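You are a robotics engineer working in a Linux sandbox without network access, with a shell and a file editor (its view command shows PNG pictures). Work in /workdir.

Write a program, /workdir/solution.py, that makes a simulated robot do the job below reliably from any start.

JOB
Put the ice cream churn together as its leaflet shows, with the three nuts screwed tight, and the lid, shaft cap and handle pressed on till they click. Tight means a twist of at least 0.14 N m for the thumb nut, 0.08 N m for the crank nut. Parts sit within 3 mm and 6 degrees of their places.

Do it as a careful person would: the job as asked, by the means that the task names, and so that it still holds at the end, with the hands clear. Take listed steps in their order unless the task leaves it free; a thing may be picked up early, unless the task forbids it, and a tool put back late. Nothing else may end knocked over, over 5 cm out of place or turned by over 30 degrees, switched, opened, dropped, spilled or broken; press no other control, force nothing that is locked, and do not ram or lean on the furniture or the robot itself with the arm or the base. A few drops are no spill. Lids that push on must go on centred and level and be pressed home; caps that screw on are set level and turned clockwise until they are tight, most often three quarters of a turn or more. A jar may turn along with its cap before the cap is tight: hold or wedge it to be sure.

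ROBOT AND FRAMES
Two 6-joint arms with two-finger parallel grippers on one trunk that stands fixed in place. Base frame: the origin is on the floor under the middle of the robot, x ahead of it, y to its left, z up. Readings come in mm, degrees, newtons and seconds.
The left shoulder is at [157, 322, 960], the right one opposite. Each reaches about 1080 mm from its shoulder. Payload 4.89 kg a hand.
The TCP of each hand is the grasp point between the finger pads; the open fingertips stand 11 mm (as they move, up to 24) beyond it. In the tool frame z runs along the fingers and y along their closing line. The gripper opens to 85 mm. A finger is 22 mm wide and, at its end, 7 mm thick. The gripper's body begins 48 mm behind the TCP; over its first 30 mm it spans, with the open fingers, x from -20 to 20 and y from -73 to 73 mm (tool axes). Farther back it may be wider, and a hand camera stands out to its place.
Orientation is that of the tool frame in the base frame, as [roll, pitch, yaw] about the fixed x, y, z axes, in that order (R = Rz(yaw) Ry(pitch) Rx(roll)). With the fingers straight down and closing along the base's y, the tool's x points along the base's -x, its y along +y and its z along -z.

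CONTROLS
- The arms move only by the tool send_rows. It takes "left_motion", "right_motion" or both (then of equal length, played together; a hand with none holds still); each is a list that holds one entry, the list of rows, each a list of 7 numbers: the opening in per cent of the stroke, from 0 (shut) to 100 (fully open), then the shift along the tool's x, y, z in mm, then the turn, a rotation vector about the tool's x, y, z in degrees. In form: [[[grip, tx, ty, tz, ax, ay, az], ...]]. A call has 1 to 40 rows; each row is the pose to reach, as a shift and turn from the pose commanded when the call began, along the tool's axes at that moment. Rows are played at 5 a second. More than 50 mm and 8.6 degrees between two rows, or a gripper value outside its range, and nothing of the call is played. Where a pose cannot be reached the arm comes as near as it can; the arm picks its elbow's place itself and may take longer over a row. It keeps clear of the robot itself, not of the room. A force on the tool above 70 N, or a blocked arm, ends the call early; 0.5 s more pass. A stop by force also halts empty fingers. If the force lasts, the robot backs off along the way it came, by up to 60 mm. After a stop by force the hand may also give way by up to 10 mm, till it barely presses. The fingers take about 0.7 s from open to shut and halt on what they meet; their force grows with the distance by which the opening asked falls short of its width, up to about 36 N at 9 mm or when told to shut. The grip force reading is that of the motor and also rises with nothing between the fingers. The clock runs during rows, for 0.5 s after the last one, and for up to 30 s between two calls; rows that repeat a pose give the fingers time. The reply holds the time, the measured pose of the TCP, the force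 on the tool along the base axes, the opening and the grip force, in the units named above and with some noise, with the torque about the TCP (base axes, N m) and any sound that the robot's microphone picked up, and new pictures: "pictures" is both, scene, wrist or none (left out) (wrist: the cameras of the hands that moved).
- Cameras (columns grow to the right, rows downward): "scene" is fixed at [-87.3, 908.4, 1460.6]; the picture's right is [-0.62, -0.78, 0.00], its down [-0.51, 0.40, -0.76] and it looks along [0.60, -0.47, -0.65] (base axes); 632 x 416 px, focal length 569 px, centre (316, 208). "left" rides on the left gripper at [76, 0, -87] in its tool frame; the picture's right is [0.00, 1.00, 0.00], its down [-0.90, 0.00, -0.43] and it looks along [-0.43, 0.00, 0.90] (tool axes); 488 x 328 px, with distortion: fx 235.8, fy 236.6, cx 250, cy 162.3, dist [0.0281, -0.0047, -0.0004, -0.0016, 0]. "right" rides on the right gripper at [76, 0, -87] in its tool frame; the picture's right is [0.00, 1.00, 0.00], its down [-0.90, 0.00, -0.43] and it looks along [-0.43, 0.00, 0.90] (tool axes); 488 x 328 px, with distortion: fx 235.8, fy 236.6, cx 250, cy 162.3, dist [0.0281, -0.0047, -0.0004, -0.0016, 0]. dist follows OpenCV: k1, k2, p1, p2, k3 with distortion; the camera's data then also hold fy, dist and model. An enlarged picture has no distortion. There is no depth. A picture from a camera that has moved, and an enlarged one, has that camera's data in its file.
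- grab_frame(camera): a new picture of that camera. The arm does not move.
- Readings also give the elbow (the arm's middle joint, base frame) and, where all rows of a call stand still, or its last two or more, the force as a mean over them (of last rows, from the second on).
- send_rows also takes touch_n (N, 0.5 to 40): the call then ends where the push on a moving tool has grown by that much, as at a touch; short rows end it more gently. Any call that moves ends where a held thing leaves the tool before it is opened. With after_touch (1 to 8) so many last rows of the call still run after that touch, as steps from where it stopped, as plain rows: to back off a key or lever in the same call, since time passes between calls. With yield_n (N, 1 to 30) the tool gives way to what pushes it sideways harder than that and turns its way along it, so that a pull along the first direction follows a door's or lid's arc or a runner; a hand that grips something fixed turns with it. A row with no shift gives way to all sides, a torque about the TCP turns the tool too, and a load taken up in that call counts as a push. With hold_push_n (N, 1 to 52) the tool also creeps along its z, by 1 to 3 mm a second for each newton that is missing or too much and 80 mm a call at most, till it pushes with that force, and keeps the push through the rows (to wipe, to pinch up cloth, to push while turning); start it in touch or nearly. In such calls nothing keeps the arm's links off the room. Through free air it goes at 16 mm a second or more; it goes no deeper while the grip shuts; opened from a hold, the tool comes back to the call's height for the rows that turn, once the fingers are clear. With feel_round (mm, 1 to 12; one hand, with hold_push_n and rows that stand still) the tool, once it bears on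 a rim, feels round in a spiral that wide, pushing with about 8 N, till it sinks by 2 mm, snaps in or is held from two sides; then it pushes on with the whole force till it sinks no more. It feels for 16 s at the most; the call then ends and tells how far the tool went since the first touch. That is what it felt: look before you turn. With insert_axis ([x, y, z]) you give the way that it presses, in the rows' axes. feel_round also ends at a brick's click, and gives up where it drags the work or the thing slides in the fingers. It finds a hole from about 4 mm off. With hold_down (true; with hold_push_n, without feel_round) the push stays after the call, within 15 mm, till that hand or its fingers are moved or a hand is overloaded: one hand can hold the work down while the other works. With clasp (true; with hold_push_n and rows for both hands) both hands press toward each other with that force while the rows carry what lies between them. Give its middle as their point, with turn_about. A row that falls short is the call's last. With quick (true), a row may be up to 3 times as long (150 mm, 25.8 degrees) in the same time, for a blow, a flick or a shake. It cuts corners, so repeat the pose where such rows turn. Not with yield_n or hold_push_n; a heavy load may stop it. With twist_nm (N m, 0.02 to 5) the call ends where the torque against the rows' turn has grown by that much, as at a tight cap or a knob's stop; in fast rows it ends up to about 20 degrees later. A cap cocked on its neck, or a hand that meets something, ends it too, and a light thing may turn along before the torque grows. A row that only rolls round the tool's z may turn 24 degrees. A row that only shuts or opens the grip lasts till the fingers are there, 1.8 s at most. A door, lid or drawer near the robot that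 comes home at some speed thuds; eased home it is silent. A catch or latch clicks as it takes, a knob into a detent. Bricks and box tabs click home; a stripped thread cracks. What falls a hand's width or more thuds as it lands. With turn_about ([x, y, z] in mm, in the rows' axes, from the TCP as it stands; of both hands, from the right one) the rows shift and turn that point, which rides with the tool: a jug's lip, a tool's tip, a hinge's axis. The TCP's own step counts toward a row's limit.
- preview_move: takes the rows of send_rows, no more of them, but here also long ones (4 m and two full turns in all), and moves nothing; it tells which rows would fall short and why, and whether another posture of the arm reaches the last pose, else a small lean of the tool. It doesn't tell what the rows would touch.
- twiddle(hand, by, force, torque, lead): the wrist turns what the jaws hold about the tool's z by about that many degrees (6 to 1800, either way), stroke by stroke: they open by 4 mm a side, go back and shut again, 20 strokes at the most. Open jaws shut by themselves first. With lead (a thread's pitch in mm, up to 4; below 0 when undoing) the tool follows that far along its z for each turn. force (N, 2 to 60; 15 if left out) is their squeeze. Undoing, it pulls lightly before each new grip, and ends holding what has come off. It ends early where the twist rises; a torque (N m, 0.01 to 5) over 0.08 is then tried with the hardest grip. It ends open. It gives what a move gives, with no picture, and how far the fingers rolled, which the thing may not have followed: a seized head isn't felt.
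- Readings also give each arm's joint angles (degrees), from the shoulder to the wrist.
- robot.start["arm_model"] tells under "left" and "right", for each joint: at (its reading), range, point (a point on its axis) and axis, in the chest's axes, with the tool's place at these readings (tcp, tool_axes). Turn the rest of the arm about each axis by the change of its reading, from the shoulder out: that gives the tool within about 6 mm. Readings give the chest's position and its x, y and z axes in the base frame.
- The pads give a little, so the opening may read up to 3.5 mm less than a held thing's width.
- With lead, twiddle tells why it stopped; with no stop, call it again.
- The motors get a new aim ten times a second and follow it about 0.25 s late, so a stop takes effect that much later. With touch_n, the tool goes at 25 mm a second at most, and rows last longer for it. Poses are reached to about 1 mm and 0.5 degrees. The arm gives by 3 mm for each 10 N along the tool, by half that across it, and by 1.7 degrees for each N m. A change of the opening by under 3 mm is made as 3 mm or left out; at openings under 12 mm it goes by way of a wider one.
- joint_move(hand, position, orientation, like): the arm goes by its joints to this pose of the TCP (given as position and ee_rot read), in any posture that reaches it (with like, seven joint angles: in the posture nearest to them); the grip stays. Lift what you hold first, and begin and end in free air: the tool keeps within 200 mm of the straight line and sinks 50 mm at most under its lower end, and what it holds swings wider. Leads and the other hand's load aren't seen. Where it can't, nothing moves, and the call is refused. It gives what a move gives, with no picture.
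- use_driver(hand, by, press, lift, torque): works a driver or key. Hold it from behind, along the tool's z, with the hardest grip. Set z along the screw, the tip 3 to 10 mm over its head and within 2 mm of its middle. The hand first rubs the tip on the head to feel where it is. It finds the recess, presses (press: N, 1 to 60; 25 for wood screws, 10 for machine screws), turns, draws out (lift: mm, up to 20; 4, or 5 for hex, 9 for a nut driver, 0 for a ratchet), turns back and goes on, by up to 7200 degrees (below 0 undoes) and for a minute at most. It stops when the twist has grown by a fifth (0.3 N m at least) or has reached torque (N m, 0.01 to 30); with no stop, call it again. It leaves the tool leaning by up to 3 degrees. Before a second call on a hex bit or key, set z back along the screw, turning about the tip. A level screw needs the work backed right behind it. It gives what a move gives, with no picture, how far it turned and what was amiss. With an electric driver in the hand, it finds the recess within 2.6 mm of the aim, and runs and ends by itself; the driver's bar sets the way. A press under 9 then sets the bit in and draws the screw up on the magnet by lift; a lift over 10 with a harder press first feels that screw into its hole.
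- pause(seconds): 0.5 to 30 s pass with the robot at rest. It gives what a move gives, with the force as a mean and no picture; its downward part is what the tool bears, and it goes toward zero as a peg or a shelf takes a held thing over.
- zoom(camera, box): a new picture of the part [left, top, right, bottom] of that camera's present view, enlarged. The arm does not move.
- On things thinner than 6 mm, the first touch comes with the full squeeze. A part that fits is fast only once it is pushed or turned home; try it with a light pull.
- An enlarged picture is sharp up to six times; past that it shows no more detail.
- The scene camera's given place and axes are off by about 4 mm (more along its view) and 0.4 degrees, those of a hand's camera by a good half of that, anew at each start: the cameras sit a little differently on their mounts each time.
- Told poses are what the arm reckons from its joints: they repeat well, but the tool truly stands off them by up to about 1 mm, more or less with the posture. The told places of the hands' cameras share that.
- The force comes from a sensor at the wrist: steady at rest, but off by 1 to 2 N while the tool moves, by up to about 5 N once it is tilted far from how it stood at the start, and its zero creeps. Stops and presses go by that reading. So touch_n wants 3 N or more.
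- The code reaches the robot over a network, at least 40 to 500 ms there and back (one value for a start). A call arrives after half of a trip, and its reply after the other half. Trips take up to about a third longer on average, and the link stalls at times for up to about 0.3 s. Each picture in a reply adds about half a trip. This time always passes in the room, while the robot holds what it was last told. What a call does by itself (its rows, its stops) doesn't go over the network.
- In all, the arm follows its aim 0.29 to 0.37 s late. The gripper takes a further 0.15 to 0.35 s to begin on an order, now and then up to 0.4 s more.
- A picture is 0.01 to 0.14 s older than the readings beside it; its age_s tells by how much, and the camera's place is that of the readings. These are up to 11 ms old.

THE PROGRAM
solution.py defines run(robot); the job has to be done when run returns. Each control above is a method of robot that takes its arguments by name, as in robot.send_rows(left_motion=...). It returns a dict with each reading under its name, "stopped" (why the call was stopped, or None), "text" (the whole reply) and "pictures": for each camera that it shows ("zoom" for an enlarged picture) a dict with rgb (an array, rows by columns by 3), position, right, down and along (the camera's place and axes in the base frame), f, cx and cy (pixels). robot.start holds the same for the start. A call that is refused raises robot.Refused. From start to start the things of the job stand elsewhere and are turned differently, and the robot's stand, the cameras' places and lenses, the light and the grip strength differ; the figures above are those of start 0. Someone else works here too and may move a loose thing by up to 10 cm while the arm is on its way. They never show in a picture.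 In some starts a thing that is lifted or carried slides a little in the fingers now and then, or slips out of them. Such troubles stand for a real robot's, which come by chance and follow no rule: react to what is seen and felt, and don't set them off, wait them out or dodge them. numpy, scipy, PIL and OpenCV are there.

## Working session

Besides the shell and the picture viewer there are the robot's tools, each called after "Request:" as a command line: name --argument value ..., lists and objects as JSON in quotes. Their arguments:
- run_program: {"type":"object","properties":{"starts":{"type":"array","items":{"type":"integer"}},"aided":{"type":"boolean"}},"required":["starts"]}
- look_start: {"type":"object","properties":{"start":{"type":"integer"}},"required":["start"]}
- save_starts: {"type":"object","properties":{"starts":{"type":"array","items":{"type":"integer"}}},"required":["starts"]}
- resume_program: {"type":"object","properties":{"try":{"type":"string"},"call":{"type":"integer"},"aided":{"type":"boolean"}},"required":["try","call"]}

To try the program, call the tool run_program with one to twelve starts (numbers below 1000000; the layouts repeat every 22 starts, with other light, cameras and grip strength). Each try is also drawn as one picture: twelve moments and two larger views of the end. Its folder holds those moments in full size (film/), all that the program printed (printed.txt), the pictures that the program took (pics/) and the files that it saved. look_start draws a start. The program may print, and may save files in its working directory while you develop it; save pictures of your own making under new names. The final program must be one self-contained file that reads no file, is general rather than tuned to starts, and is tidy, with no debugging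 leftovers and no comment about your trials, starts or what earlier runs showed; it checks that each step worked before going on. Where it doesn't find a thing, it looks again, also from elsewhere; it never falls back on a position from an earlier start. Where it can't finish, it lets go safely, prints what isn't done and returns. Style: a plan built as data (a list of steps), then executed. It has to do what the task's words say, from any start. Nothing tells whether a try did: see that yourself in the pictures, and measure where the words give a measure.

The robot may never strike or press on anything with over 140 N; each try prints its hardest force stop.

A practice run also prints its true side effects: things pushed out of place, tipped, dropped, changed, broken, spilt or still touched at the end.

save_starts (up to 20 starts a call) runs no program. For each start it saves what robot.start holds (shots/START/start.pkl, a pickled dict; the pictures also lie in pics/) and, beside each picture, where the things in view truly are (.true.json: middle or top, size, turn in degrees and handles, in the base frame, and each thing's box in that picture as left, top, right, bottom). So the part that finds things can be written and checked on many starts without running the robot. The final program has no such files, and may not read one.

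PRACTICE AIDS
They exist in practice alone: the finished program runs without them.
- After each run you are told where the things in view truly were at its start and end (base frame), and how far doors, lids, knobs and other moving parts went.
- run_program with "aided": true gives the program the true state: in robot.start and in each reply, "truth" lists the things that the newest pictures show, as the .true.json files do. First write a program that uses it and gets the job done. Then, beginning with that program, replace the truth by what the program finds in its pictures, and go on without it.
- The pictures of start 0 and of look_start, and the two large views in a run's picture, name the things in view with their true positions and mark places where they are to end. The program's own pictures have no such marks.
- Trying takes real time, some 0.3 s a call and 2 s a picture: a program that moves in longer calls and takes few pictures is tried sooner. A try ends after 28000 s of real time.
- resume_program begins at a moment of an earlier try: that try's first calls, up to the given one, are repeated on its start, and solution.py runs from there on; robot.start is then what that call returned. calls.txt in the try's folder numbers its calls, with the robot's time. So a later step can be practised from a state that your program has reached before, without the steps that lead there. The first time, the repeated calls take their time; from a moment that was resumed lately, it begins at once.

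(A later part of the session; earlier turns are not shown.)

```bash
cd /workdir; ls; ls dev; wc -l dev/vis.py dev/parts.py dev/find.py dev/arm.py dev/dbg.py dev/job.py; cat dev/all.sh; ls runs | tail -12
```

```text
dev
pics
runs
shots
solution.py
start0
tmp
all.sh
arm.py
base0.py
build.py
bundle.py
dbg.py
e1.py
e2.py
ed.py
find.py
fitdims.py
job.py
mock.py
mont.py
ortho.py
parts.py
shapes.py
t_leaf.py
t_phase.py
t_polar.py
t_stand.py
t_survey.py
t_table.py
tools.py
v.sh
vis.py
x_flip.py
x_quick.py
x_survey.py
   486 dev/vis.py
   130 dev/parts.py
   274 dev/find.py
   247 dev/arm.py
    81 dev/dbg.py
  1160 dev/job.py
  2378 total
#!/bin/bash
cd /workdir; (python3 ${1:-dev/mock.py} $(seq 0 10) > tmp/m1.txt 2>&1 &  python3 ${1:-dev/mock.py} $(seq 11 21) > tmp/m2.txt 2>&1; wait); cat tmp/m1.txt tmp/m2.txt | grep -v 'trying again' | sed "s/'sw330', //g; s/, 'handle.42'//; s/tub .*\] t/t/" | cut -c1-200
024_start10
024_start11
024_start5
024_start8
025_start104
025_start105
025_start106
025_start107
025_start108
025_start109
025_start110
025_start111
```

```bash
cd /workdir; sed -n 1,420p dev/job.py
```

```text
# ---------------------------------------------------------------- the plan

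CRANK_BEARING = -60.0  # from the line that runs from the shaft to the pin, as the leaflet shows it from above


def any_way(parts):
    return np.arange(0.0, 360.0, 15.0)


def across_tub(parts):
    return parts["tub"].pose.yaw + np.array([0.0, 180.0])


def on_shaft(parts):
    return parts["dasher"].pose.yaw + np.arange(30.0, 390.0, 60.0)


def in_mesh(parts):
    """The small gear's yaws that put a gap against the large gear's nearest tooth and let the crank point inward."""
    line = parts["bridge"].pose.yaw
    yaws = 198 - 1.8 * wrap(parts["large gear"].pose.yaw - line, 20) + np.arange(0.0, 360.0, 36.0)
    return line + yaws[np.abs(wrap(yaws + 30, 180)) < 32]


def inward(parts):
    """The crank's yaw that has its end over the tub's foot, where pressing on the handle cannot tip the churn."""
    line = parts["bridge"].pose.yaw
    return [line + 180 + wrap(parts["small gear"].pose.yaw + 30 - line, 180)]


class Step(NamedTuple):
    part: str
    onto: str
    seat: tuple  # of the part's foot, in the frame of the part that it goes onto
    entry: float  # how far over its seat the part first meets the work
    yaws: object = any_way
    beside: str = ""  # a second part that it has to fit
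    finish: str = ""  # "press" or "screw"
    stand: float = 0.0  # how far over its seat it stands till it is pressed or screwed home
    pitch: float = 0.0
    twist: float = 0.0


STEPS = [
    Step("canister", "tub", (0, 0, 12), 88),
    Step("dasher", "canister", (0, 0, 4), 104),
    Step("lid", "canister", (0, 0, 101), 52, beside="dasher", finish="press", stand=1.6),
    Step("bridge", "tub", (0, 0, 138), 27, across_tub),
    Step("first thumb nut", "tub", (76, 0, 147.8), 12.2, finish="screw", stand=7.3, pitch=1.25, twist=0.14),
    Step("second thumb nut", "tub", (-76, 0, 147.8), 12.2, finish="screw", stand=7.3, pitch=1.25, twist=0.14),
    Step("large gear", "dasher", (0, 0, 132), 17, on_shaft),
    Step("shaft cap", "large gear", (0, 0, 10), 7.5, finish="press", stand=1.6),
    Step("small gear", "bridge", (35, 0, 10), 50, in_mesh, beside="large gear"),
    Step("crank", "small gear", (0, 0, 26), 24, inward),
    Step("crank nut", "bridge", (35, 0, 50.5), 9.5, finish="screw", stand=6.0, pitch=1.0, twist=0.08),
    Step("handle", "crank", (66, 0, 8.8), 18, finish="press", stand=1.6),
]


# ---------------------------------------------------------------- the workplace

SEARCH_ORDER = ("tub", "bridge", "lid", "large gear", "small gear", "handle", "first thumb nut", "second thumb nut",
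                "canister", "dasher", "shaft cap", "crank", "crank nut")
PARKED = Pose([-20, -900, 1100], tool_axes(-60))
OWN_BODY = [box(Pose(), (-40, 170), (-540, 540), (700, 820)), box(Pose([60, -420, 0]), (0, 0), (0, 0), (800, 1060), 100),
            box(Pose([185, -470, 0]), (0, 0), (0, 0), (860, 1480), 95)]
# Places for the camera and the points that it looks at, in the table's frame.
FRONT_EYES = [((-220, y, 480), (-110, 0.75 * y, 0)) for y in (230, 0, -230)]
SIDE_EYES = [((-140, -290, 360), (30, -290, 0)), ((-330, 0, 350), (-110, 0, 0)), ((-150, 290, 340), (90, 290, 0))]
LOW_EYES = [((-90, y, 370), (-50, y, 0)) for y in (-270, -90, 90, 270)]
SIDESTEPS = ((-65, 0, 0), (-55, 0, -25), (-35, 50, -5), (-35, -50, -5), (0, 60, -5), (0, -60, -5), (50, 0, -20))
TUB_STATIONS = [(yaw, [(back, height), (back, height + 50)]) for yaw, back, height in (
    (90, 60, 230), (0, 150, 200), (0, -30, 290), (-90, 90, 220), (-170, 40, 240), (170, 110, 260), (45, 120, 240),
    (-45, 120, 240), (20, 200, 160))]
CLOSE_STATIONS = [(yaw, [(100, 170), (100, 230), (60, 280), (90, 330), (20, 340)]) for yaw in (100, 0, -100, -160, 50, -50, 160)]
CLOSE_STATIONS += [(yaw, [(170, 200), (230, 220), (290, 240)]) for yaw in (30, -30, 0)]
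# Heights over the table at which a load, or else the hand, may travel; and whether it may bend its way there.
CARRY_HEIGHT = 14
CARRY_WAYS = ((CARRY_HEIGHT, False), (28, False), (45, False), (28, True), (45, True), (75, True), (120, False), (150, False))
TRANSIT_HEIGHTS = (180, 205, 240, 280, 330)
MARGIN = 12.0
MOST_LEAN = 72
SHORT_STROKE, LONG_STROKE = 70, 170
ATTEMPTS = 8


class Scene:
    """What is known of the table and the things on it, and the moves and looks that keep it known."""

    def __init__(self, robot):
        self.arm, self.helper = Arm(robot, "left"), Arm(robot, "right")
        self.parts = {name: Part(name) for name in SEARCH_ORDER}
        self.tub = self.parts["tub"]
        self.table = find_table([plain_view(picture) for picture in robot.start["pictures"].values()])
        self.leaflet, self.hue = self.table @ LEAFLET_ON_TABLE, None
        self.held, self.hold, self.held_width = None, None, 0.0  # the part in the hand, and its pose in the tool frame
        self.misses = []  # the grasps tried since a part was last taken: where the part seemed to be, and the tool's pose

    def placed(self, *without):
        return [part for part in self.parts.values() if part.pose and part is not self.held and part not in without
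                and (part is self.tub or not part.astray)]

    def loose(self, *without):
        return [part for part in self.placed(self.tub, *without) if not part.mounted]

    def riders(self, part):
        return [other for other in self.parts.values() if other.mounted] if part is self.tub else []

    def things(self, *without):
        """Shapes and poses of all that stands on the table, but for some parts."""
        furniture = [(LEAFLET, self.leaflet), (STAND, upright(self.leaflet.p, self.leaflet.yaw))]
        return furniture + [(part.shape, part.pose) for part in self.placed(*without)]

    def subject(self, part):
        """The shape to look for and the things that may hide it. A bridged tub shows its turn by the bridge."""
        bridge = self.parts["bridge"]
        return (BRIDGED_TUB, self.things(part, bridge)) if part is self.tub and bridge.mounted else (part.shape, self.things(part))

    def obstacles(self, *without, sunk=0.0):
        """The table, with its top lowered by sunk, the rest of the robot, the bench, the leaflet and the parts."""
        boxes = [box(self.table, (-300, 300), (-380, 380), (-60, -sunk)), *OWN_BODY,
                 box(self.table, (-30, 900), (365, 1200), (-30, 175)), box(self.leaflet, (0, 100), (-213, 213), (0, 308))]
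        return boxes + [one for part in self.placed(*without) for one in boxes_of(part.shape, part.pose)]

    def hand(self):
        """Balls in the tool frame for the hand and what it holds."""
        if self.held:
            return np.vstack([hand_balls(self.held_width), carried(self.held.shape.balls, self.hold)])
        return travel_balls(self.arm.width)

    def free(self, pose):
        return self.arm.gap([pose], self.obstacles(), self.hand())

    def raised(self, pose, height):
        """The pose lifted till hand and load are so high over the table, and drawn in till it is within reach."""
        balls = carried(self.hand(), pose)
        pose = pose.shifted(UP * max(0.0, TABLE_Z + height - (balls[:, 2] - balls[:, 3]).min()))
        for _ in range(25):
            if self.arm.spare(pose) > 8:
                break
            pose = pose.shifted(10 * unit(level(self.arm.base - pose.p)))
        return pose

    def inland(self, point):
        """How far a point is from the table's edges."""
        return float(np.min([300, 380] - np.abs(self.table.inv()(point)[:2])))

    def detours(self, a, b):
        """Stations between two poses, for ways that bend aside more and more but stay over the table."""
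        line, aside = self.arm.line(a, b, step=12), unit(np.cross(UP, b.p - a.p))
        for bend in (50, -50, 100, -100, 150, -150, 210, -210):
            for shares in ((0.5,), (0.2, 0.8)):
                stations = [line[int(share * len(line))].shifted(bend * aside) for share in shares]
                if all(self.inland(station.p) > 50 for station in stations):
                    yield stations

    def route(self, start, goal):
        """Stations of a clear way, or None. Loads go as low as they can, the empty hand over the top of all."""
        boxes, hand = self.obstacles(), self.hand()
        ends = [(end.p, self.free(end) - 1) for end in (start, goal)]

        def clear(way, margin):
            poses = self.arm.path(*way, step=12)
            pads = [min(margin, *(room + 0.1 * np.linalg.norm(pose.p - p) for p, room in ends)) for pose in poses]
            return self.arm.gap(poses, boxes, hand, pads) >= 0

        def climbs(pose, height):
            top, back = self.raised(pose, height), pose @ Pose([0, 0, -70])
            yield [pose, top]
            yield [pose, back, self.raised(back, height)]
            for shift in (reach * heading(angle) for reach in (25, 60) for angle in range(0, 360, 45)):
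                yield [pose, pose.shifted(shift + UP * min(25, top.p[2] - pose.p[2])), self.raised(top.shifted(shift), height)]

        for margin in (MARGIN, 5, 1.5) if ends[1][1] > -1 else ():
            if np.linalg.norm(level(goal.p - start.p)) < 90 and clear([start, goal], margin):
                return [start, goal]
            for height, bending in (*(CARRY_WAYS if self.held else ()), *((height, False) for height in TRANSIT_HEIGHTS)):
                up, down = (next((way for way in climbs(end, height) if clear(way, margin)), None) for end in (start, goal))
                for stations in ([], *(self.detours(up[-1], down[-1]) if bending else ())) if up and down else ():
                    if clear([up[-1], *stations, down[-1]], margin):
                        way = up + stations + down[::-1]
                        return [start] + [b for a, b in zip(way, way[1:]) if max(apart(a, b)) > 0.01]
        return None

    def move(self, poses, **options):
        """Play poses with the working arm. Returns why it stopped; a part that slips out is trouble."""
        stopped = self.arm.play(poses, **options)
        if self.held and (self.arm.opening < self.held_width - 4 or "left the tool" in (stopped or "")):
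            part, self.held = self.held, None
            part.pose, part.astray, part.upset = self.arm.pose @ self.hold, True, True
            raise Trouble(f"the {part.name} slipped out of the fingers")
        return stopped

    def pace(self, a, b):
        """The longest step between two poses. Loads go gently, above all where they would fall far."""
        if not self.held:
            return 100
        return 22 if min((end @ self.hold).p[2] for end in (a, b)) > TABLE_Z + 80 else 40

    def go(self, *goals):
        """Move through free air to each of the goals in turn."""
        arm, stations = self.arm, [self.arm.aim]
        for goal in goals:
            way = self.route(stations[-1], goal)
            if way is None:
                raise Trouble("there is no clear way for the arm")
            stations += way[1:]
        poses = [pose for a, b in zip(stations, stations[1:]) for pose in arm.line(a, b, self.pace(a, b), 20, eased=True)]
        stopped = self.move([*poses, goals[-1]], quick=True)
        arm.aim = arm.pose
        if stopped:
            raise Trouble(f"the arm was stopped on its way ({stopped})")

    def spread(self, width):
        """Give the empty fingers this opening, first getting clear if they lack the room."""
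        arm = self.arm
        if abs(width - arm.width) > 1:
            if arm.gap([arm.aim], self.obstacles(), np.vstack([self.hand(), travel_balls(width)])) < 4:
                self.go(self.raised(arm.aim, TRANSIT_HEIGHTS[2]))
            arm.play([arm.aim], [width])

    def past_hand(self, view):
        """The view, knowing that the held part hides some of it."""
        if self.held:
            view.blockers.append((self.held.shape, view.tool @ self.hold))
        return view

    def survey_views(self, eyes):
        """Overlapping enlarged views of the table."""
        views = []
        self.spread(STROKE)
        for eye, target in eyes:
            pose = self.raised(gaze(self.table(eye), self.table(target), self.table.yaw, 0), TRANSIT_HEIGHTS[0])
            for pull in (0, 40, 80, 120):
                station = pose.shifted(pull * unit(level(self.arm.base + [350, 0, 0] - pose.p)))
                if self.free(station) > MARGIN and self.route(self.arm.aim, station):
                    self.go(station)
                    views += [self.arm.zoom(np.array([u, v]), 0.28) for u in (0.28, 0.72) for v in (0.28, 0.72)]
                    break
        return views

    def views_round(self, centre, points, stations, count, screens=()):
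        """Views of the points from the first few places that allow it: bearings, each with (back, up) choices."""
        views = []
        self.spread(STROKE)
        for yaw, choices in stations:
            yaw += bearing(centre - self.arm.base)
            for eye in (centre + UP * height - back * heading(yaw) for back, height in choices):
                pose = gaze(eye, centre, yaw, -8)
                if len(views) < count and self.free(pose) > MARGIN and not hidden_from(eye, centre, screens) and (
                        self.route(self.arm.aim, pose)):
                    self.go(pose)
                    views.append(self.arm.look(points))
                    break
        return views

    def survey(self):
        """Find the table's edges, the leaflet and the parts, and learn how the hand camera sits."""
        views = self.survey_views(FRONT_EYES)
        self.find_furniture(views)
        missing = [part for part in self.parts.values() if not self.pick_out(part, views, 0.45)]
        if missing:
            views += self.survey_views(SIDE_EYES)
            for part in missing:
                self.pick_out(part, views, 0.45)
        self.calibrate()
        for view in views:
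            view.camera = view.told @ self.arm.mount
        self.find_furniture(views)
        self.review(self.loose(), views)

    def find_furniture(self, views):
        top, _ = fit(TABLE, self.table.shifted(-18 * UP), views, (12, 12, 0.1, 0.01, 0.01, 1.5), spans=(14, 8, 4))
        self.table = top.shifted(18 * UP)
        self.hue, self.leaflet = table_hue(views, self.table), find_leaflet(views, self.table @ LEAFLET_ON_TABLE, (51, 120), 3)[0]
        note("furniture", self.table.p, self.table.yaw, self.table.inv()(self.leaflet.p), len(views))  #DBG

    def follow_leaflet(self, views):
        """The leaflet stands loose: note its new place if it has been pushed."""
        still = fit(LEAFLET, self.leaflet, views, (1, 1, 0.1, 0.01, 0.01, 0.2), spans=(3, 2))[1]
        pose, quality = find_leaflet(views, self.leaflet, (42, 30), 12) if still < 0.55 else (None, 0.0)
        note("leaflet", still, quality, pose and self.leaflet.inv()(pose.p), pose and wrap(pose.yaw - self.leaflet.yaw))  #DBG
        if quality > max(0.6, still + 0.2):
            self.leaflet = pose

    def relocate(self, part, pose):
        """Note a part's new pose; what is mounted goes along with the tub."""
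        for rider in self.riders(part):
            rider.pose = pose @ part.pose.inv() @ rider.pose
        part.pose, part.astray = pose, False

    def pick_out(self, part, views, least):
        """Look in the views for a part that rests in its usual way; tells whether it is there."""
        riders = self.riders(part)
        pose, score = find_part(part, self.subject(part)[0], views, self.table, self.hue, self.things(part, *riders), riders)
        note("pick_out", part.name, score, pose and pose.p, pose and pose.yaw, pose and pose.tilt, truth(self, part))  #DBG
        if score > least:
            if riders and abs(wrap(pose.yaw - part.pose.yaw)) > 90:
                pose = swung(pose, pose.p, 180)
            self.relocate(part, pose)
        return score > least

    def review(self, parts, views):
        """Check in the views that the parts are where they are thought to be, and follow those that have moved."""
        for part in parts:
            shape, others = self.subject(part)
            seen = best_views(views, part.middle, self.things(part, *self.riders(part)), 3)
            if seen:
                pose, quality = fit(shape, part.pose, seen, (4, 4, 0.5, 0.01, 0.01, 4), others, (8, 5, 3))
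                score = confidence(part, pose, quality, seen, self.hue, self.things(part))
                note("review", part.name, score, pose.p, truth(self, part))  #DBG
                if score > 0.5:
                    self.relocate(part, pose)
                else:
                    self.pick_out(part, views, 0.6)

    def eyes_near(self, point):
        x, y, _ = self.table.inv()(point)
        return [((x - 130, y + side, 400), (x - 30, y, 0)) for side in (-60, 60)]

    def scrutinise(self, part, middle, wide):
        """Look closely at a place where the wide views seem to show a part; tells whether it lies there."""
        views = self.views_round(middle, ball(middle, 1.2 * part.shape.size + 10), CLOSE_STATIONS, 3, self.things(part))
        views += best_views(wide, middle, self.things(part), max(0, 2 - len(views)))
        keep(self, part, "close", views, middle)  #DBG
        pose, score = attitude(part, middle, views, self.hue, self.things(part)) if len(views) > 1 else (None, 0.0)
        note("scrutinise", part.name, score, len(views), pose and pose(part.shape.centre), pose and pose.tilt, truth(self, part))  #DBG
        if score > 0.4:
            self.relocate(part, pose)
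        return score > 0.4

    def hunt(self, part):
        """Look for a part that is not where it was thought to be: nearby first, then from all over, then from lower down."""
        nearby, places = [self.eyes_near(part.middle)] if part.pose else [], [place for place, _ in self.misses]
        mirages = [place for place in places if sum(np.linalg.norm(place - other) < 10 for other in places) > 2]
        part.astray = True
        for rounds, tried in (((*nearby, FRONT_EYES, SIDE_EYES), mirages), ((LOW_EYES, *nearby), [])):
            views = []
            for eyes in rounds:
                views += self.survey_views(eyes)
                if part is self.tub:
                    if self.pick_out(part, views, 0.45):
                        return
                    continue
                self.follow_leaflet(views)
                self.review([self.tub, *self.loose()], views)
                keep(self, part, "wide", views, None)  #DBG
                middles = [pose(part.shape.centre) for pose in guesses(part, views, self.table, self.hue, self.things())]
                if self.try_places(part, middles, views, tried, 2) or (
                        eyes in (FRONT_EYES, LOW_EYES) and self.search_tub(part, tried)):
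                    return
        raise Lost(f"the {part.name} is nowhere to be seen")

    def try_places(self, part, middles, wide, tried, count):
        """Scrutinise the first few of the places that are not among those tried; tells whether the part was there."""
        limit = len(tried) + count
        for middle in middles:
            if len(tried) < limit and all(np.linalg.norm(middle - other) > 0.5 * part.shape.size + 5 for other in tried):
                tried.append(middle)
                if self.scrutinise(part, middle, wide):
                    return True
        return False

    def search_tub(self, part, tried):
        """Look for a part that may have fallen into the tub or onto the work."""
        centre = self.tub.pose(UP * 120)
        views = self.views_round(centre, ball(centre, 110), TUB_STATIONS, 5)
        keep(self, part, "tub", views, None)  #DBG
        return self.try_places(part, perches(part, self.tub.pose, views, self.hue, self.things(), 6), views, tried, 3)

    def tub_outline(self):
        return self.tub.pose(self.tub.shape.corners * [1.12, 1.12, 1.05])

    def calibrate(self):
        """Learn how the hand camera sits, from views of the tub from several sides."""
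        for attempt in range(3):
            if attempt or self.tub.astray:
                self.hunt(self.tub)
            centre = self.tub.pose(UP * 100)
            views = self.views_round(centre, self.tub_outline(), TUB_STATIONS, 5)
            mount, pose, misfit = calibrate(self.tub.shape, upright([*centre[:2], TABLE_Z], self.tub.pose.yaw), views)
            quality = min(fit(self.tub.shape, pose, [view], (0.1,) * 6, spans=(2,))[1] for view in views)
            note("calibrate", len(views), mount.p, rotvec(mount.R), pose.p, pose.yaw, misfit, quality)  #DBG
            if len(views) > 2 and misfit < 1 and quality > 0.45:
                self.arm.mount, self.tub.pose = mount, pose
                return
        raise Trouble("the views of the tub do not agree")

    def sight(self, hover, *subjects):
        """Go to hover by way of a place beside it. For each set of points, views from both places."""
        marks, fingers = np.vstack(subjects), finger_shape(self.arm.width)

        def hidden(pose):
            return fingers.hides(pose.inv()(marks), CAMERA.p).mean()

        need = max(4, min(MARGIN, self.free(hover)) - 2)
        beside = [pose for pose in (hover @ Pose(shift) for shift in SIDESTEPS) if self.free(pose) > need]
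        beside = [pose for _, pose in sorted(enumerate(beside), key=lambda pair: hidden(pair[1]) + 0.06 * pair[0])]
        views = []
        for station in (*beside[:1], hover):
            self.go(station)
            views.append([self.arm.look(points) for points in subjects])
        return [list(column) for column in zip(*views)]

    def measure(self, part, views, reach, turning, spread):
        """Fit a part within reach (mm) and turning (degrees) of its known pose. Returns the pose and its quality."""
        (shape, others), standing = self.subject(part), part.pose.tilt < 20
        turning, pivot = min(turning, shape.period / 2) if standing else turning, part.pose.p if part.mounted else part.middle
        poses = [swung(part.pose, pivot, angle) for angle in np.arange(-(turning // 4), turning // 4 + 1) * 4]
        pose, _ = search(shape, poses, views, disc_of(reach, 1.0), 1.5, others)
        spread = (*spread[:5], spread[5] if turning else 0.01)
        if turning and standing and shape.period < 360:
            pose, _ = fit(shape, Pose(pose.p, part.pose.R), views, (*spread[:5], 0.01), others, (4,))
            pose = best_turn(shape, pose, views, turning, others)
        pose, quality = fit(shape, pose, views, spread, others)
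        if part.kind in HEXAGONS:
            pose, quality = fit(shape, in_phase(part, pose, views, others), views, spread, others)
        note("measure", part.name, quality, pose.p, pose.yaw, pose.tilt, "moved", pose.p - part.pose.p, wrap(pose.yaw - part.pose.yaw), truth(self, part))  #DBG
```

```bash
cd /workdir; sed -n 420,800p dev/job.py
```

```text
        note("measure", part.name, quality, pose.p, pose.yaw, pose.tilt, "moved", pose.p - part.pose.p, wrap(pose.yaw - part.pose.yaw), truth(self, part))  #DBG
        show(part, pose, views, others)  #DBG
        return pose, quality

    def overhead(self, point):
        """A tool pose with the fingertips at a point and the most room, as near the present roll as can be."""
        poses = [Pose(point + UP * fingertip(12), tool_axes(self.arm.aim.yaw + 180 + angle))
                 for angle in sorted(range(-180, 180, 15), key=abs)]
        return first_or_best(poses, self.free, 10)[0] or poses[0]

    def inspect(self, point, focus):
        """Go over a point of the work and measure the tub. Returns close views of the points in focus."""
        for _ in range(2):
            local, home = self.tub.pose.inv()(np.vstack([point, focus])), unit(level(self.arm.base - point))
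            hovers = (self.overhead(point + UP * rise + home * pull) for rise, pull in ((0, 0), (15, 0), (30, 0), (30, 30), (50, 70)))
            hover, _ = first_or_best(hovers, self.free, 8)
            if hover is None:
                raise Trouble("the work is out of reach")
            whole, close = self.sight(hover, self.tub_outline(), focus)
            pose, quality = self.measure(self.tub, whole, 12, 14, (4, 4, 0.7, 0.01, 0.01, 3))
            if quality > 0.55:
                self.relocate(self.tub, pose)
                return close
            self.hunt(self.tub)
            point, focus = self.tub.pose(local[0]), self.tub.pose(local[1:])
        raise Trouble("the tub cannot be made out")


# ---------------------------------------------------------------- taking and carrying

class Grasp(NamedTuple):
    tool: Pose  # in the part's frame
    width: float
    line: float
    lean: float  # about the closing line; at 0 the hand comes from the part's top
    slack: float = 18.0

    @property
    def gape(self):
        return min(STROKE, self.width + self.slack)


def grasps(part, grips, leans):
    """Grasps from above whose closing line is about level."""
    up, own = part.pose.R[2], boxes_of(part.shape, Pose())
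    for grip in grips:
        lines = (bearing(up) + 90, bearing(up) - 90) if grip.lines is ALL_ROUND and abs(up[2]) < 0.96 else grip.lines
        widths = (grip.width + 3, min(STROKE, grip.width + 18))
        hand = np.vstack([hand_balls(width) for width in widths])
        tips = [[x, side * (width / 2 + 7), fingertip(width)] for width in widths for x in (-11, 11) for side in (-1, 1)]
        for line, lean in ((line, lean) for line in lines if abs(up @ heading(line)) < 0.35 for lean in leans):
            R = turn("z", line - 90) @ turn("y", lean) @ np.diag([-1.0, 1.0, -1.0])
            if up @ R[:, 2] < -0.45:
                contact = np.array([np.clip(-15 * up @ R[:, 0], -5, 5), 0, fingertip(grip.width) - grip.depth])
                shift = heading(line) * grip.aside + heading(line + 90) * grip.shy * np.sign(heading(line)[1])
                tool = Pose([grip.along, 0, grip.height] + shift - R @ contact, R)
                least = max(0.0, TABLE_Z + 2 - (part.pose @ tool)(tips)[:, 2].min())
                for rise in np.arange(least, max(least, 2.5) + 0.1, 1.2) if least < grip.depth + 2 else ():
                    if clearance(own, carried(hand, tool.shifted(up * rise))) > 0:
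                        yield Grasp(tool.shifted(up * rise), grip.width, line, lean)
                        break


def end_grasps(part):
    """Grasps by the two ends of a short round part that lies on its side."""
    axis, width = part.pose.R[:, 2], part.shape.height
    for flip in (90, -90) if abs(axis[2]) < 0.25 and part.shape.size < 26 else ():
        for lean in (0, 15, -15, 30, -30):
            R = tool_axes(bearing(axis) + flip) @ turn("y", lean)
            tips = [*part.middle[:2], max(TABLE_Z + 2.5 + 11 * abs(R[2, 0]), part.middle[2] - 7)]
            yield Grasp(part.pose.inv() @ Pose(tips - R[:, 2] * fingertip(width), R), width, 0, 0)


def approach(goal):
    """The poses from a hover down to a grasp."""
    return [goal @ Pose([0, 0, -back]) for back in (55, 40, 25, 12, 0)]


def tipped(line, tip):
    """The axes of a part that is tipped from upright about a closing line."""
    return turn("y", tip) @ turn("z", 90 - line)


@cache
def toppling(shape, line):
    """For each whole degree of tip about a closing line, the tip at which the part comes to rest."""
    tips = np.radians(np.arange(360))
    ups = np.outer(-np.sin(tips), heading(line - 90)) + np.outer(np.cos(tips), UP)
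    heights = ups @ shape.bulk.mean(0) - (ups @ shape.corners.T).min(1)

    def settle(tip):
        while heights[tip] > min(heights[tip - 1], heights[(tip + 1) % 360]):
            tip = min((tip - 1) % 360, (tip + 1) % 360, key=heights.__getitem__)
        return tip
    return [settle(tip) for tip in range(360)]


def headroom(tool, gape):
    """The room that the hand has over a table top at height 0. The fingertips may just about touch it."""
    balls = carried(hand_balls(gape), tool)
    gaps = balls[:, 2] - balls[:, 3]
    return min(gaps.min() + 10, gaps[-len(BODY):].min() - 3)


def best_release(part, grasp):
    """How to let go of a part so that it ends nearest to upright: the cost of that, its stance, and whether it stays so."""
    rests, options = toppling(part.shape, grasp.line), []
    for tip, rest in enumerate(rests):
        lean, fall = abs(wrap(tip + grasp.lean)), abs(wrap(tip - rest))
        if lean <= MOST_LEAN and (tip == rest or tip % 4 == 0) and rests[tip - 6] == rest == rests[(tip + 6) % 360]:
            options.append((abs(wrap(rest)) / 2.5 + fall / 6 + 5 * (fall > 0) + (lean / 25) ** 2, tip))
    for cost, tip in sorted(options):
        stance = part.resting(tipped(grasp.line, tip))
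        if headroom(stance @ grasp.tool, grasp.gape) > 5:
            return cost, stance, tip == rests[tip]
    return np.inf, None, False


class Handler(Scene):
    """Takes parts from the table and puts them down again."""

    def grasp_room(self, part, pose, grasp):
        """How much room the hand has to take or leave a part at a pose, up to what is of use."""
        goal = pose @ grasp.tool
        poses = [*approach(goal), goal.shifted(UP * (0 if part is self.tub else 20))]
        boxes = self.obstacles(part, *(() if pose is part.pose else self.riders(part)), sunk=10)
        gap = self.arm.gap(poses, boxes, hand_balls(grasp.gape))
        return min(gap, 10.0, headroom(goal.shifted(-TABLE_Z * UP), grasp.gape), self.arm.spare(*poses))

    def doubt(self, part, grasp):
        """What speaks against a grasp because one like it has come to nothing."""
        gaps = [apart(tool, part.pose @ grasp.tool) for _, tool in self.misses]
        return 6 * sum(distance < 10 and angle < 25 for distance, angle in gaps)

    def spots(self, part, near, pull):
        """Free places on the table within easy reach, the best first; each mm from near costs pull mm of room."""
        boxes, rated = self.obstacles(part)[1:], []
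        for x in range(-240, 20, 30):
            for y in range(-300, 301, 30):
                spot = self.table([x, y, 0])
                balls = np.array([[*(spot + UP * z), part.shape.size * 0.5 + z / 2] for z in (10, 60, 110, 160)])
                if 400 < np.linalg.norm(level(spot - self.arm.base)) < 800:
                    rated.append((min(clearance(boxes, balls), 35) - pull * np.linalg.norm(level(spot - near)) - (x < -220) * 8, spot))
        return [spot for _, spot in sorted(rated, key=lambda pair: -pair[0])]

    def place_for(self, part, grasp, stance):
        """A free place where the part, held so, can be left in this stance, if lying with its top toward the arm; or None."""
        roll = self.arm.roll(part.pose @ grasp.tool)

        def merit(place):
            room, facing = self.grasp_room(part, place, grasp), place.R[:, 2] @ unit(level(self.arm.base - place.p))
            return room + 3 * facing - abs(self.arm.roll(place @ grasp.tool) - roll) / 100 if room > 5 else -np.inf

        for spot in self.spots(part, part.middle, 0.025)[:6]:
            place, _ = first_or_best((upright(spot, yaw) @ stance for yaw in range(0, 360, 20)), merit, np.inf)
            if place:
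                return place
        return None

    def locate(self, part, grasp):
        """Look at a loose part from over a grasp. Tells whether it lies so that the grasp will do."""
        before = part.pose
        self.misses.append((part.middle, before @ grasp.tool))
        self.spread(grasp.gape)
        hover, _ = first_or_best((before @ grasp.tool @ Pose([0, 0, -back]) for back in (55, 70, 85, 100)), self.free, 2)
        (views,) = self.sight(hover or before @ grasp.tool, ball(part.middle, part.shape.size + 8))
        rocking = 0.01 if before.tilt < 0.1 else 2.0
        pose, quality = self.measure(part, views, 8, 24, (4, 4, 1.0, rocking, rocking, 5))
        colour = colour_match(part, pose, views[-1:], self.hue, self.things(part))
        note("colour", colour)  #DBG
        if quality < (0.55 if colour < 0.15 or part is self.tub else 0.4):
            part.astray = True
            return False
        if part.upset and part.kind in COUNTERSINKS and abs(pose.R[2, 2]) > 0.9:
            pose = right_way_up(part, pose, views)
        self.relocate(part, pose)
        distance, angle = apart(pose @ grasp.tool, before @ grasp.tool)
        return distance < 10 and angle < 30 and self.grasp_room(part, pose, grasp) > 1

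    def back_off(self, by=55):
        """Draw the hand back along its fingers, as far as it reaches."""
        arm = self.arm
        while by > 5 and arm.spare(arm.aim @ Pose([0, 0, -by])) < 2:
            by -= 5
        self.move(arm.line(arm.aim, arm.aim @ Pose([0, 0, -by]), step=25, eased=True))
        arm.aim = arm.pose

    def lift_clear(self):
        """Raise the held part till it is clear of what it stood on or in."""
        arm = self.arm
        rises = [rise for rise in range(CARRY_HEIGHT, 140, 5) if arm.spare(arm.aim.shifted(UP * rise)) > 0] or [10]
        rise = next((rise for rise in rises if self.free(arm.aim.shifted(UP * rise)) > 4), rises[0])
        self.move(arm.line(arm.aim, arm.aim.shifted(UP * rise), step=10))
        arm.aim = arm.pose

    def close_on(self, part, grasp):
        """Go down to a part that has just been located and close the fingers on it."""
        arm, goal = self.arm, part.pose @ grasp.tool
        if arm.play(arm.path(arm.aim, approach(goal)[1], goal, step=5, swing=5), touch_n=5) and apart(arm.pose, goal)[0] > 2:
            part.astray = True
            raise Trouble(f"the fingers met something on their way to the {part.name}")
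        arm.grip(0)
        note("take", part.name, arm.opening, (arm.pose.inv() @ part.pose).p - grasp.tool.inv().p, grasp.lean, truth(self, part))  #DBG
        if not -4.5 < arm.opening - grasp.width < 3:
            arm.grip(grasp.gape)
            part.astray = True
            raise Trouble(f"the fingers missed the {part.name}")

    def take(self, part, grasp):
        self.close_on(part, grasp)
        hold, contact = self.arm.pose.inv() @ part.pose, grasp.tool([0, 0, fingertip(grasp.width) - 5])
        hold.p[1] -= hold(contact)[1]  # the fingers draw it to their middle
        self.held, self.hold, self.held_width, part.mounted, self.misses = part, hold, self.arm.opening, False, []
        sabotage(self)  #DBG
        self.lift_clear()
        self.check_hold()

    def check_hold(self):
        """Look at the part in the hand and note how it sits."""
        arm, shape = self.arm, self.held.shape
        view = arm.look((arm.pose @ self.hold)(ball(shape.centre, shape.size + 6)))
        pose, spin = view.tool @ self.hold, 2.0 if shape.period else 0.01
        firm, quality = fit(shape, pose, [view], (0.3, 0.3, 0.5, 0.3, 0.5, spin), axes=view.tool.R)
        slid, slid_quality = fit(shape, pose, [view], (4, 0.3, 4, 0.3, 5, spin), spans=(20, 12, 6, 4, 2), axes=view.tool.R)
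        note("hold", self.held.name, *[(round(q, 2), (view.tool.inv() @ p).p - self.hold.p, rotvec((view.tool.inv() @ p).R @ self.hold.R.T)) for p, q in ((firm, quality), (slid, slid_quality))])  #DBG
        shifted = np.linalg.norm(slid(shape.centre) - firm(shape.centre)) > 1.5 or apart(slid, firm)[1] > 2
        self.hold = view.tool.inv() @ (slid if shifted and slid_quality > quality - 0.02 or slid_quality > quality + 0.1 else firm)
        show(self.held, view.tool @ self.hold, [view], ())  #DBG

    def let_go(self, slack):
        part = self.held
        part.pose, self.held = self.arm.pose @ self.hold, None
        self.arm.grip(min(STROKE, self.held_width + slack))
        self.arm.aim = self.arm.pose

    def lower(self, goal, touch=4.0, step=2.5):
        """Go straight to a pose unless the hand meets something first; tells whether it did."""
        arm = self.arm
        step = max(step, np.linalg.norm(goal.p - arm.aim.p) / 39)
        return bool(self.move(arm.line(arm.aim, goal, step=step, swing=3), touch_n=touch))

    def set_down(self, place):
        """Stand the held part on the table."""
        part = self.held
        self.go((place @ self.hold.inv()).shifted(CARRY_HEIGHT * UP))
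        self.check_hold()
        self.lower((place @ self.hold.inv()).shifted(-5 * UP))
        self.let_go(18)
        part.pose = place
        self.back_off()

    def put_aside(self):
        """Leave the held part on a free place, upright if the hand can do that."""
        part, tool = self.held, self.hold.inv()
        part.pose, grasp = self.arm.pose @ self.hold, Grasp(tool, self.held_width, 0, 0)
        place = self.place_for(part, grasp, Pose()) or self.place_for(part, grasp, part.resting(part.pose.R))
        if place is None:
            raise Trouble(f"there is no free place for the {part.name}")
        self.set_down(place)

    def righting_ways(self, part):
        """Ways to take a part and leave it upright, or nearer to that: cost, grasp, stance and whether it stays so."""
        for grasp in grasps(part, part.grips, range(-180, 180, 10)):
            room = self.grasp_room(part, part.pose, grasp)
            if room > 2:
                cost, stance, steady = best_release(part, grasp)
                cost += ((180 - (part.pose @ grasp.tool).tilt) / 25) ** 2 + 3 * (grasp.width != part.grip.width)
                yield cost - room + (0 if steady or part.upset else 30), grasp, stance, steady

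    def cramped_ways(self, part):
        """The like for getting a part out of a tight place as it lies: with the fingers less open and off its middle."""
        for centred in (*grasps(part, part.grips, range(-180, 180, 15)), *end_grasps(part)):
            across = part.pose.R.T @ unit(level((part.pose @ centred.tool).R[:, 0]))
            for shift in (0, 3, -3, 6, -6) if centred.lean % 180 == 0 or part.pose.tilt < 20 else (0,):
                grasp = centred._replace(tool=centred.tool.shifted(across * shift), slack=8)
                room = self.grasp_room(part, part.pose, grasp)
                if room > 1.3:
                    yield abs(shift) / 3 - min(room, 4), grasp, part.resting(part.pose.R), True

    def shunt(self, part):
        """Try to move a part to a free place within easy reach. Tells whether there is a grasp for it."""
        for ways in (self.righting_ways, self.cramped_ways):
            for _, grasp, stance, steady in sorted(ways(part), key=lambda way: way[0] + self.doubt(part, way[1]))[:12]:
                place = stance and self.place_for(part, grasp, stance)
                if place:
                    note("shunt", part.name, ways.__name__, part.pose.tilt, grasp.width, grasp.line, grasp.lean, 180 - (part.pose @ grasp.tool).tilt, "->", stance.tilt, steady, 180 - (place @ grasp.tool).tilt)  #DBG
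                    if self.locate(part, grasp):
                        self.take(part, grasp)
                        self.set_down(place)
                        part.astray, part.upset = not steady, part.upset or stance.tilt > 1
                    return True
        return False

    def tub_reach(self, pose):
        """The reach to spare over the posts and the middle of a tub that stands so."""
        tops = pose([[-76, 0, 216], [76, 0, 216], [0, 0, 282]])
        return self.arm.spare(*[Pose(top, tool_axes(bearing(self.arm.base - top))) for top in tops])

    def tub_place(self, crowding):
        """A place near the tub's that is within reach and leaves room round the crowding parts, or None."""
        tub, boxes = self.tub, self.obstacles(self.tub, *self.riders(self.tub))[1:]
        columns = np.vstack([carried(part.shape.balls[::4], part.pose) for part in crowding]) * [1, 1, 0, 0] + [0, 0, TABLE_Z + 85, 0]

        def rim_gap(point):
            return clearance(boxes, np.array([[*(point + UP * z), 58 + z / 20] for z in (10, 70)]))

        def merit(pose):
            x, y, _ = self.table.inv()(pose.p)
            swept = min(rim_gap(tub.pose.p + (pose.p - tub.pose.p) * share) for share in (0.4, 0.7, 1))
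            if self.tub_reach(pose) < 18 or swept < min(4, rim_gap(tub.pose.p)) or not (-200 < x < 0 and abs(y) < 250):
                return -np.inf
            distance, angle = apart(pose, tub.pose)
            return min(clearance(boxes_of(tub.shape, pose), columns), 40) - distance / 3 - angle / 10

        return first_or_best((swung(tub.pose, tub.pose.p, angle).shifted(reach * heading(way)) for angle in (0, 25, -25)
                              for reach in (25, 35, 45, 60, 80, 110, 140) for way in range(0, 360, 15)), merit, np.inf)[0]

    def slide_tub(self, crowding):
        """Slide the tub by its wall or by a post to a better place."""
        arm, tub, place = self.arm, self.tub, self.tub_place(crowding)
        options = [*grasps(tub, tub.grips[:1], (0, 15, -15, 30, -30)), *grasps(tub, tub.grips[1:], (55, -55))]
        grasp, room = first_or_best(options if place else (), lambda grasp: min(
            self.grasp_room(tub, tub.pose, grasp), self.grasp_room(tub, place, grasp)), 8)
        if room < 2:
            raise Trouble("the tub cannot be moved to a better place")
        if self.locate(tub, grasp):
            self.close_on(tub, grasp)
            hold = arm.aim.inv() @ tub.pose
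            arm.play(arm.line(arm.aim, place @ hold.inv(), step=4, swing=3), touch_n=15)
            self.relocate(tub, upright([*(arm.aim @ hold).p[:2], TABLE_Z], (arm.aim @ hold).yaw))
            arm.grip(grasp.gape)
            self.back_off()
            self.inspect(tub.pose(UP * 190), self.tub_outline())

    def make_room(self, part):
        """Move away what stands nearest to a part that the hand cannot get at."""
        balls = carried(part.shape.balls, part.pose)
        balls = np.vstack([balls + [0, 0, rise, rise / 3] for rise in (0, 40, 80)])
        gaps = {other: clearance(boxes_of(other.shape, other.pose), balls) for other in (self.tub, *self.loose(part))}
        for other in sorted((other for other in gaps if gaps[other] < 35), key=gaps.get):
            if other is self.tub:
                return self.slide_tub([part])
            if self.shunt(other):
                return None
        part.astray = True
        raise Trouble(f"the {part.name} cannot be taken where it lies")


# ---------------------------------------------------------------- putting together

class Fitter(Handler):
    """Carries out the steps of the plan."""

    def seats(self, step):
        base = self.parts[step.onto].pose
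        return [upright(base(step.seat), yaw) for yaw in step.yaws(self.parts)]

    def seat_room(self, step, goal):
        """How much room the hand has over a seat, up to what is of use."""
        part = self.parts[step.part]
        poses = [goal.shifted(UP * rise) for rise in np.linspace(5, step.entry + 22, 5)]
        gap = self.arm.gap(poses, self.obstacles(part), hand_balls(min(STROKE, part.grip.width + 9)))
        return min(gap, 6.0, self.arm.spare(*poses) / 2)

    def best_seat(self, step, hold, roll):
        """The seat that suits this hold best, coming from this roll of the wrist, and its merit."""
        def merit(seat):
            goal = seat @ hold.inv()
            room = self.seat_room(step, goal)
            pin_near = unit(level(self.arm.base - seat.p)) @ seat.R[:, 0] if step.yaws is across_tub else 0
            return room + 3 * pin_near - abs(self.arm.roll(goal) - roll) / 300 if room > 1 else -np.inf
        return first_or_best(self.seats(step), merit, np.inf)

    def direct_grasp(self, step, part):
        """The best grasp from the part's top that also serves to mount it, or None."""
        best, now = (-np.inf, None), self.arm.roll(self.arm.aim)
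        for grasp in grasps(part, [part.grip], [0]) if part.pose.tilt < 25 else ():
            room, roll = self.grasp_room(part, part.pose, grasp), self.arm.roll(part.pose @ grasp.tool)
            merit = room - abs(roll - now) / 300 - abs(roll) / 200 - self.doubt(part, grasp)
            if room > 1.5 and merit + 9 > best[0]:
                best = max(best, (merit + self.best_seat(step, grasp.tool.inv(), roll)[1], grasp), key=lambda pair: pair[0])
```

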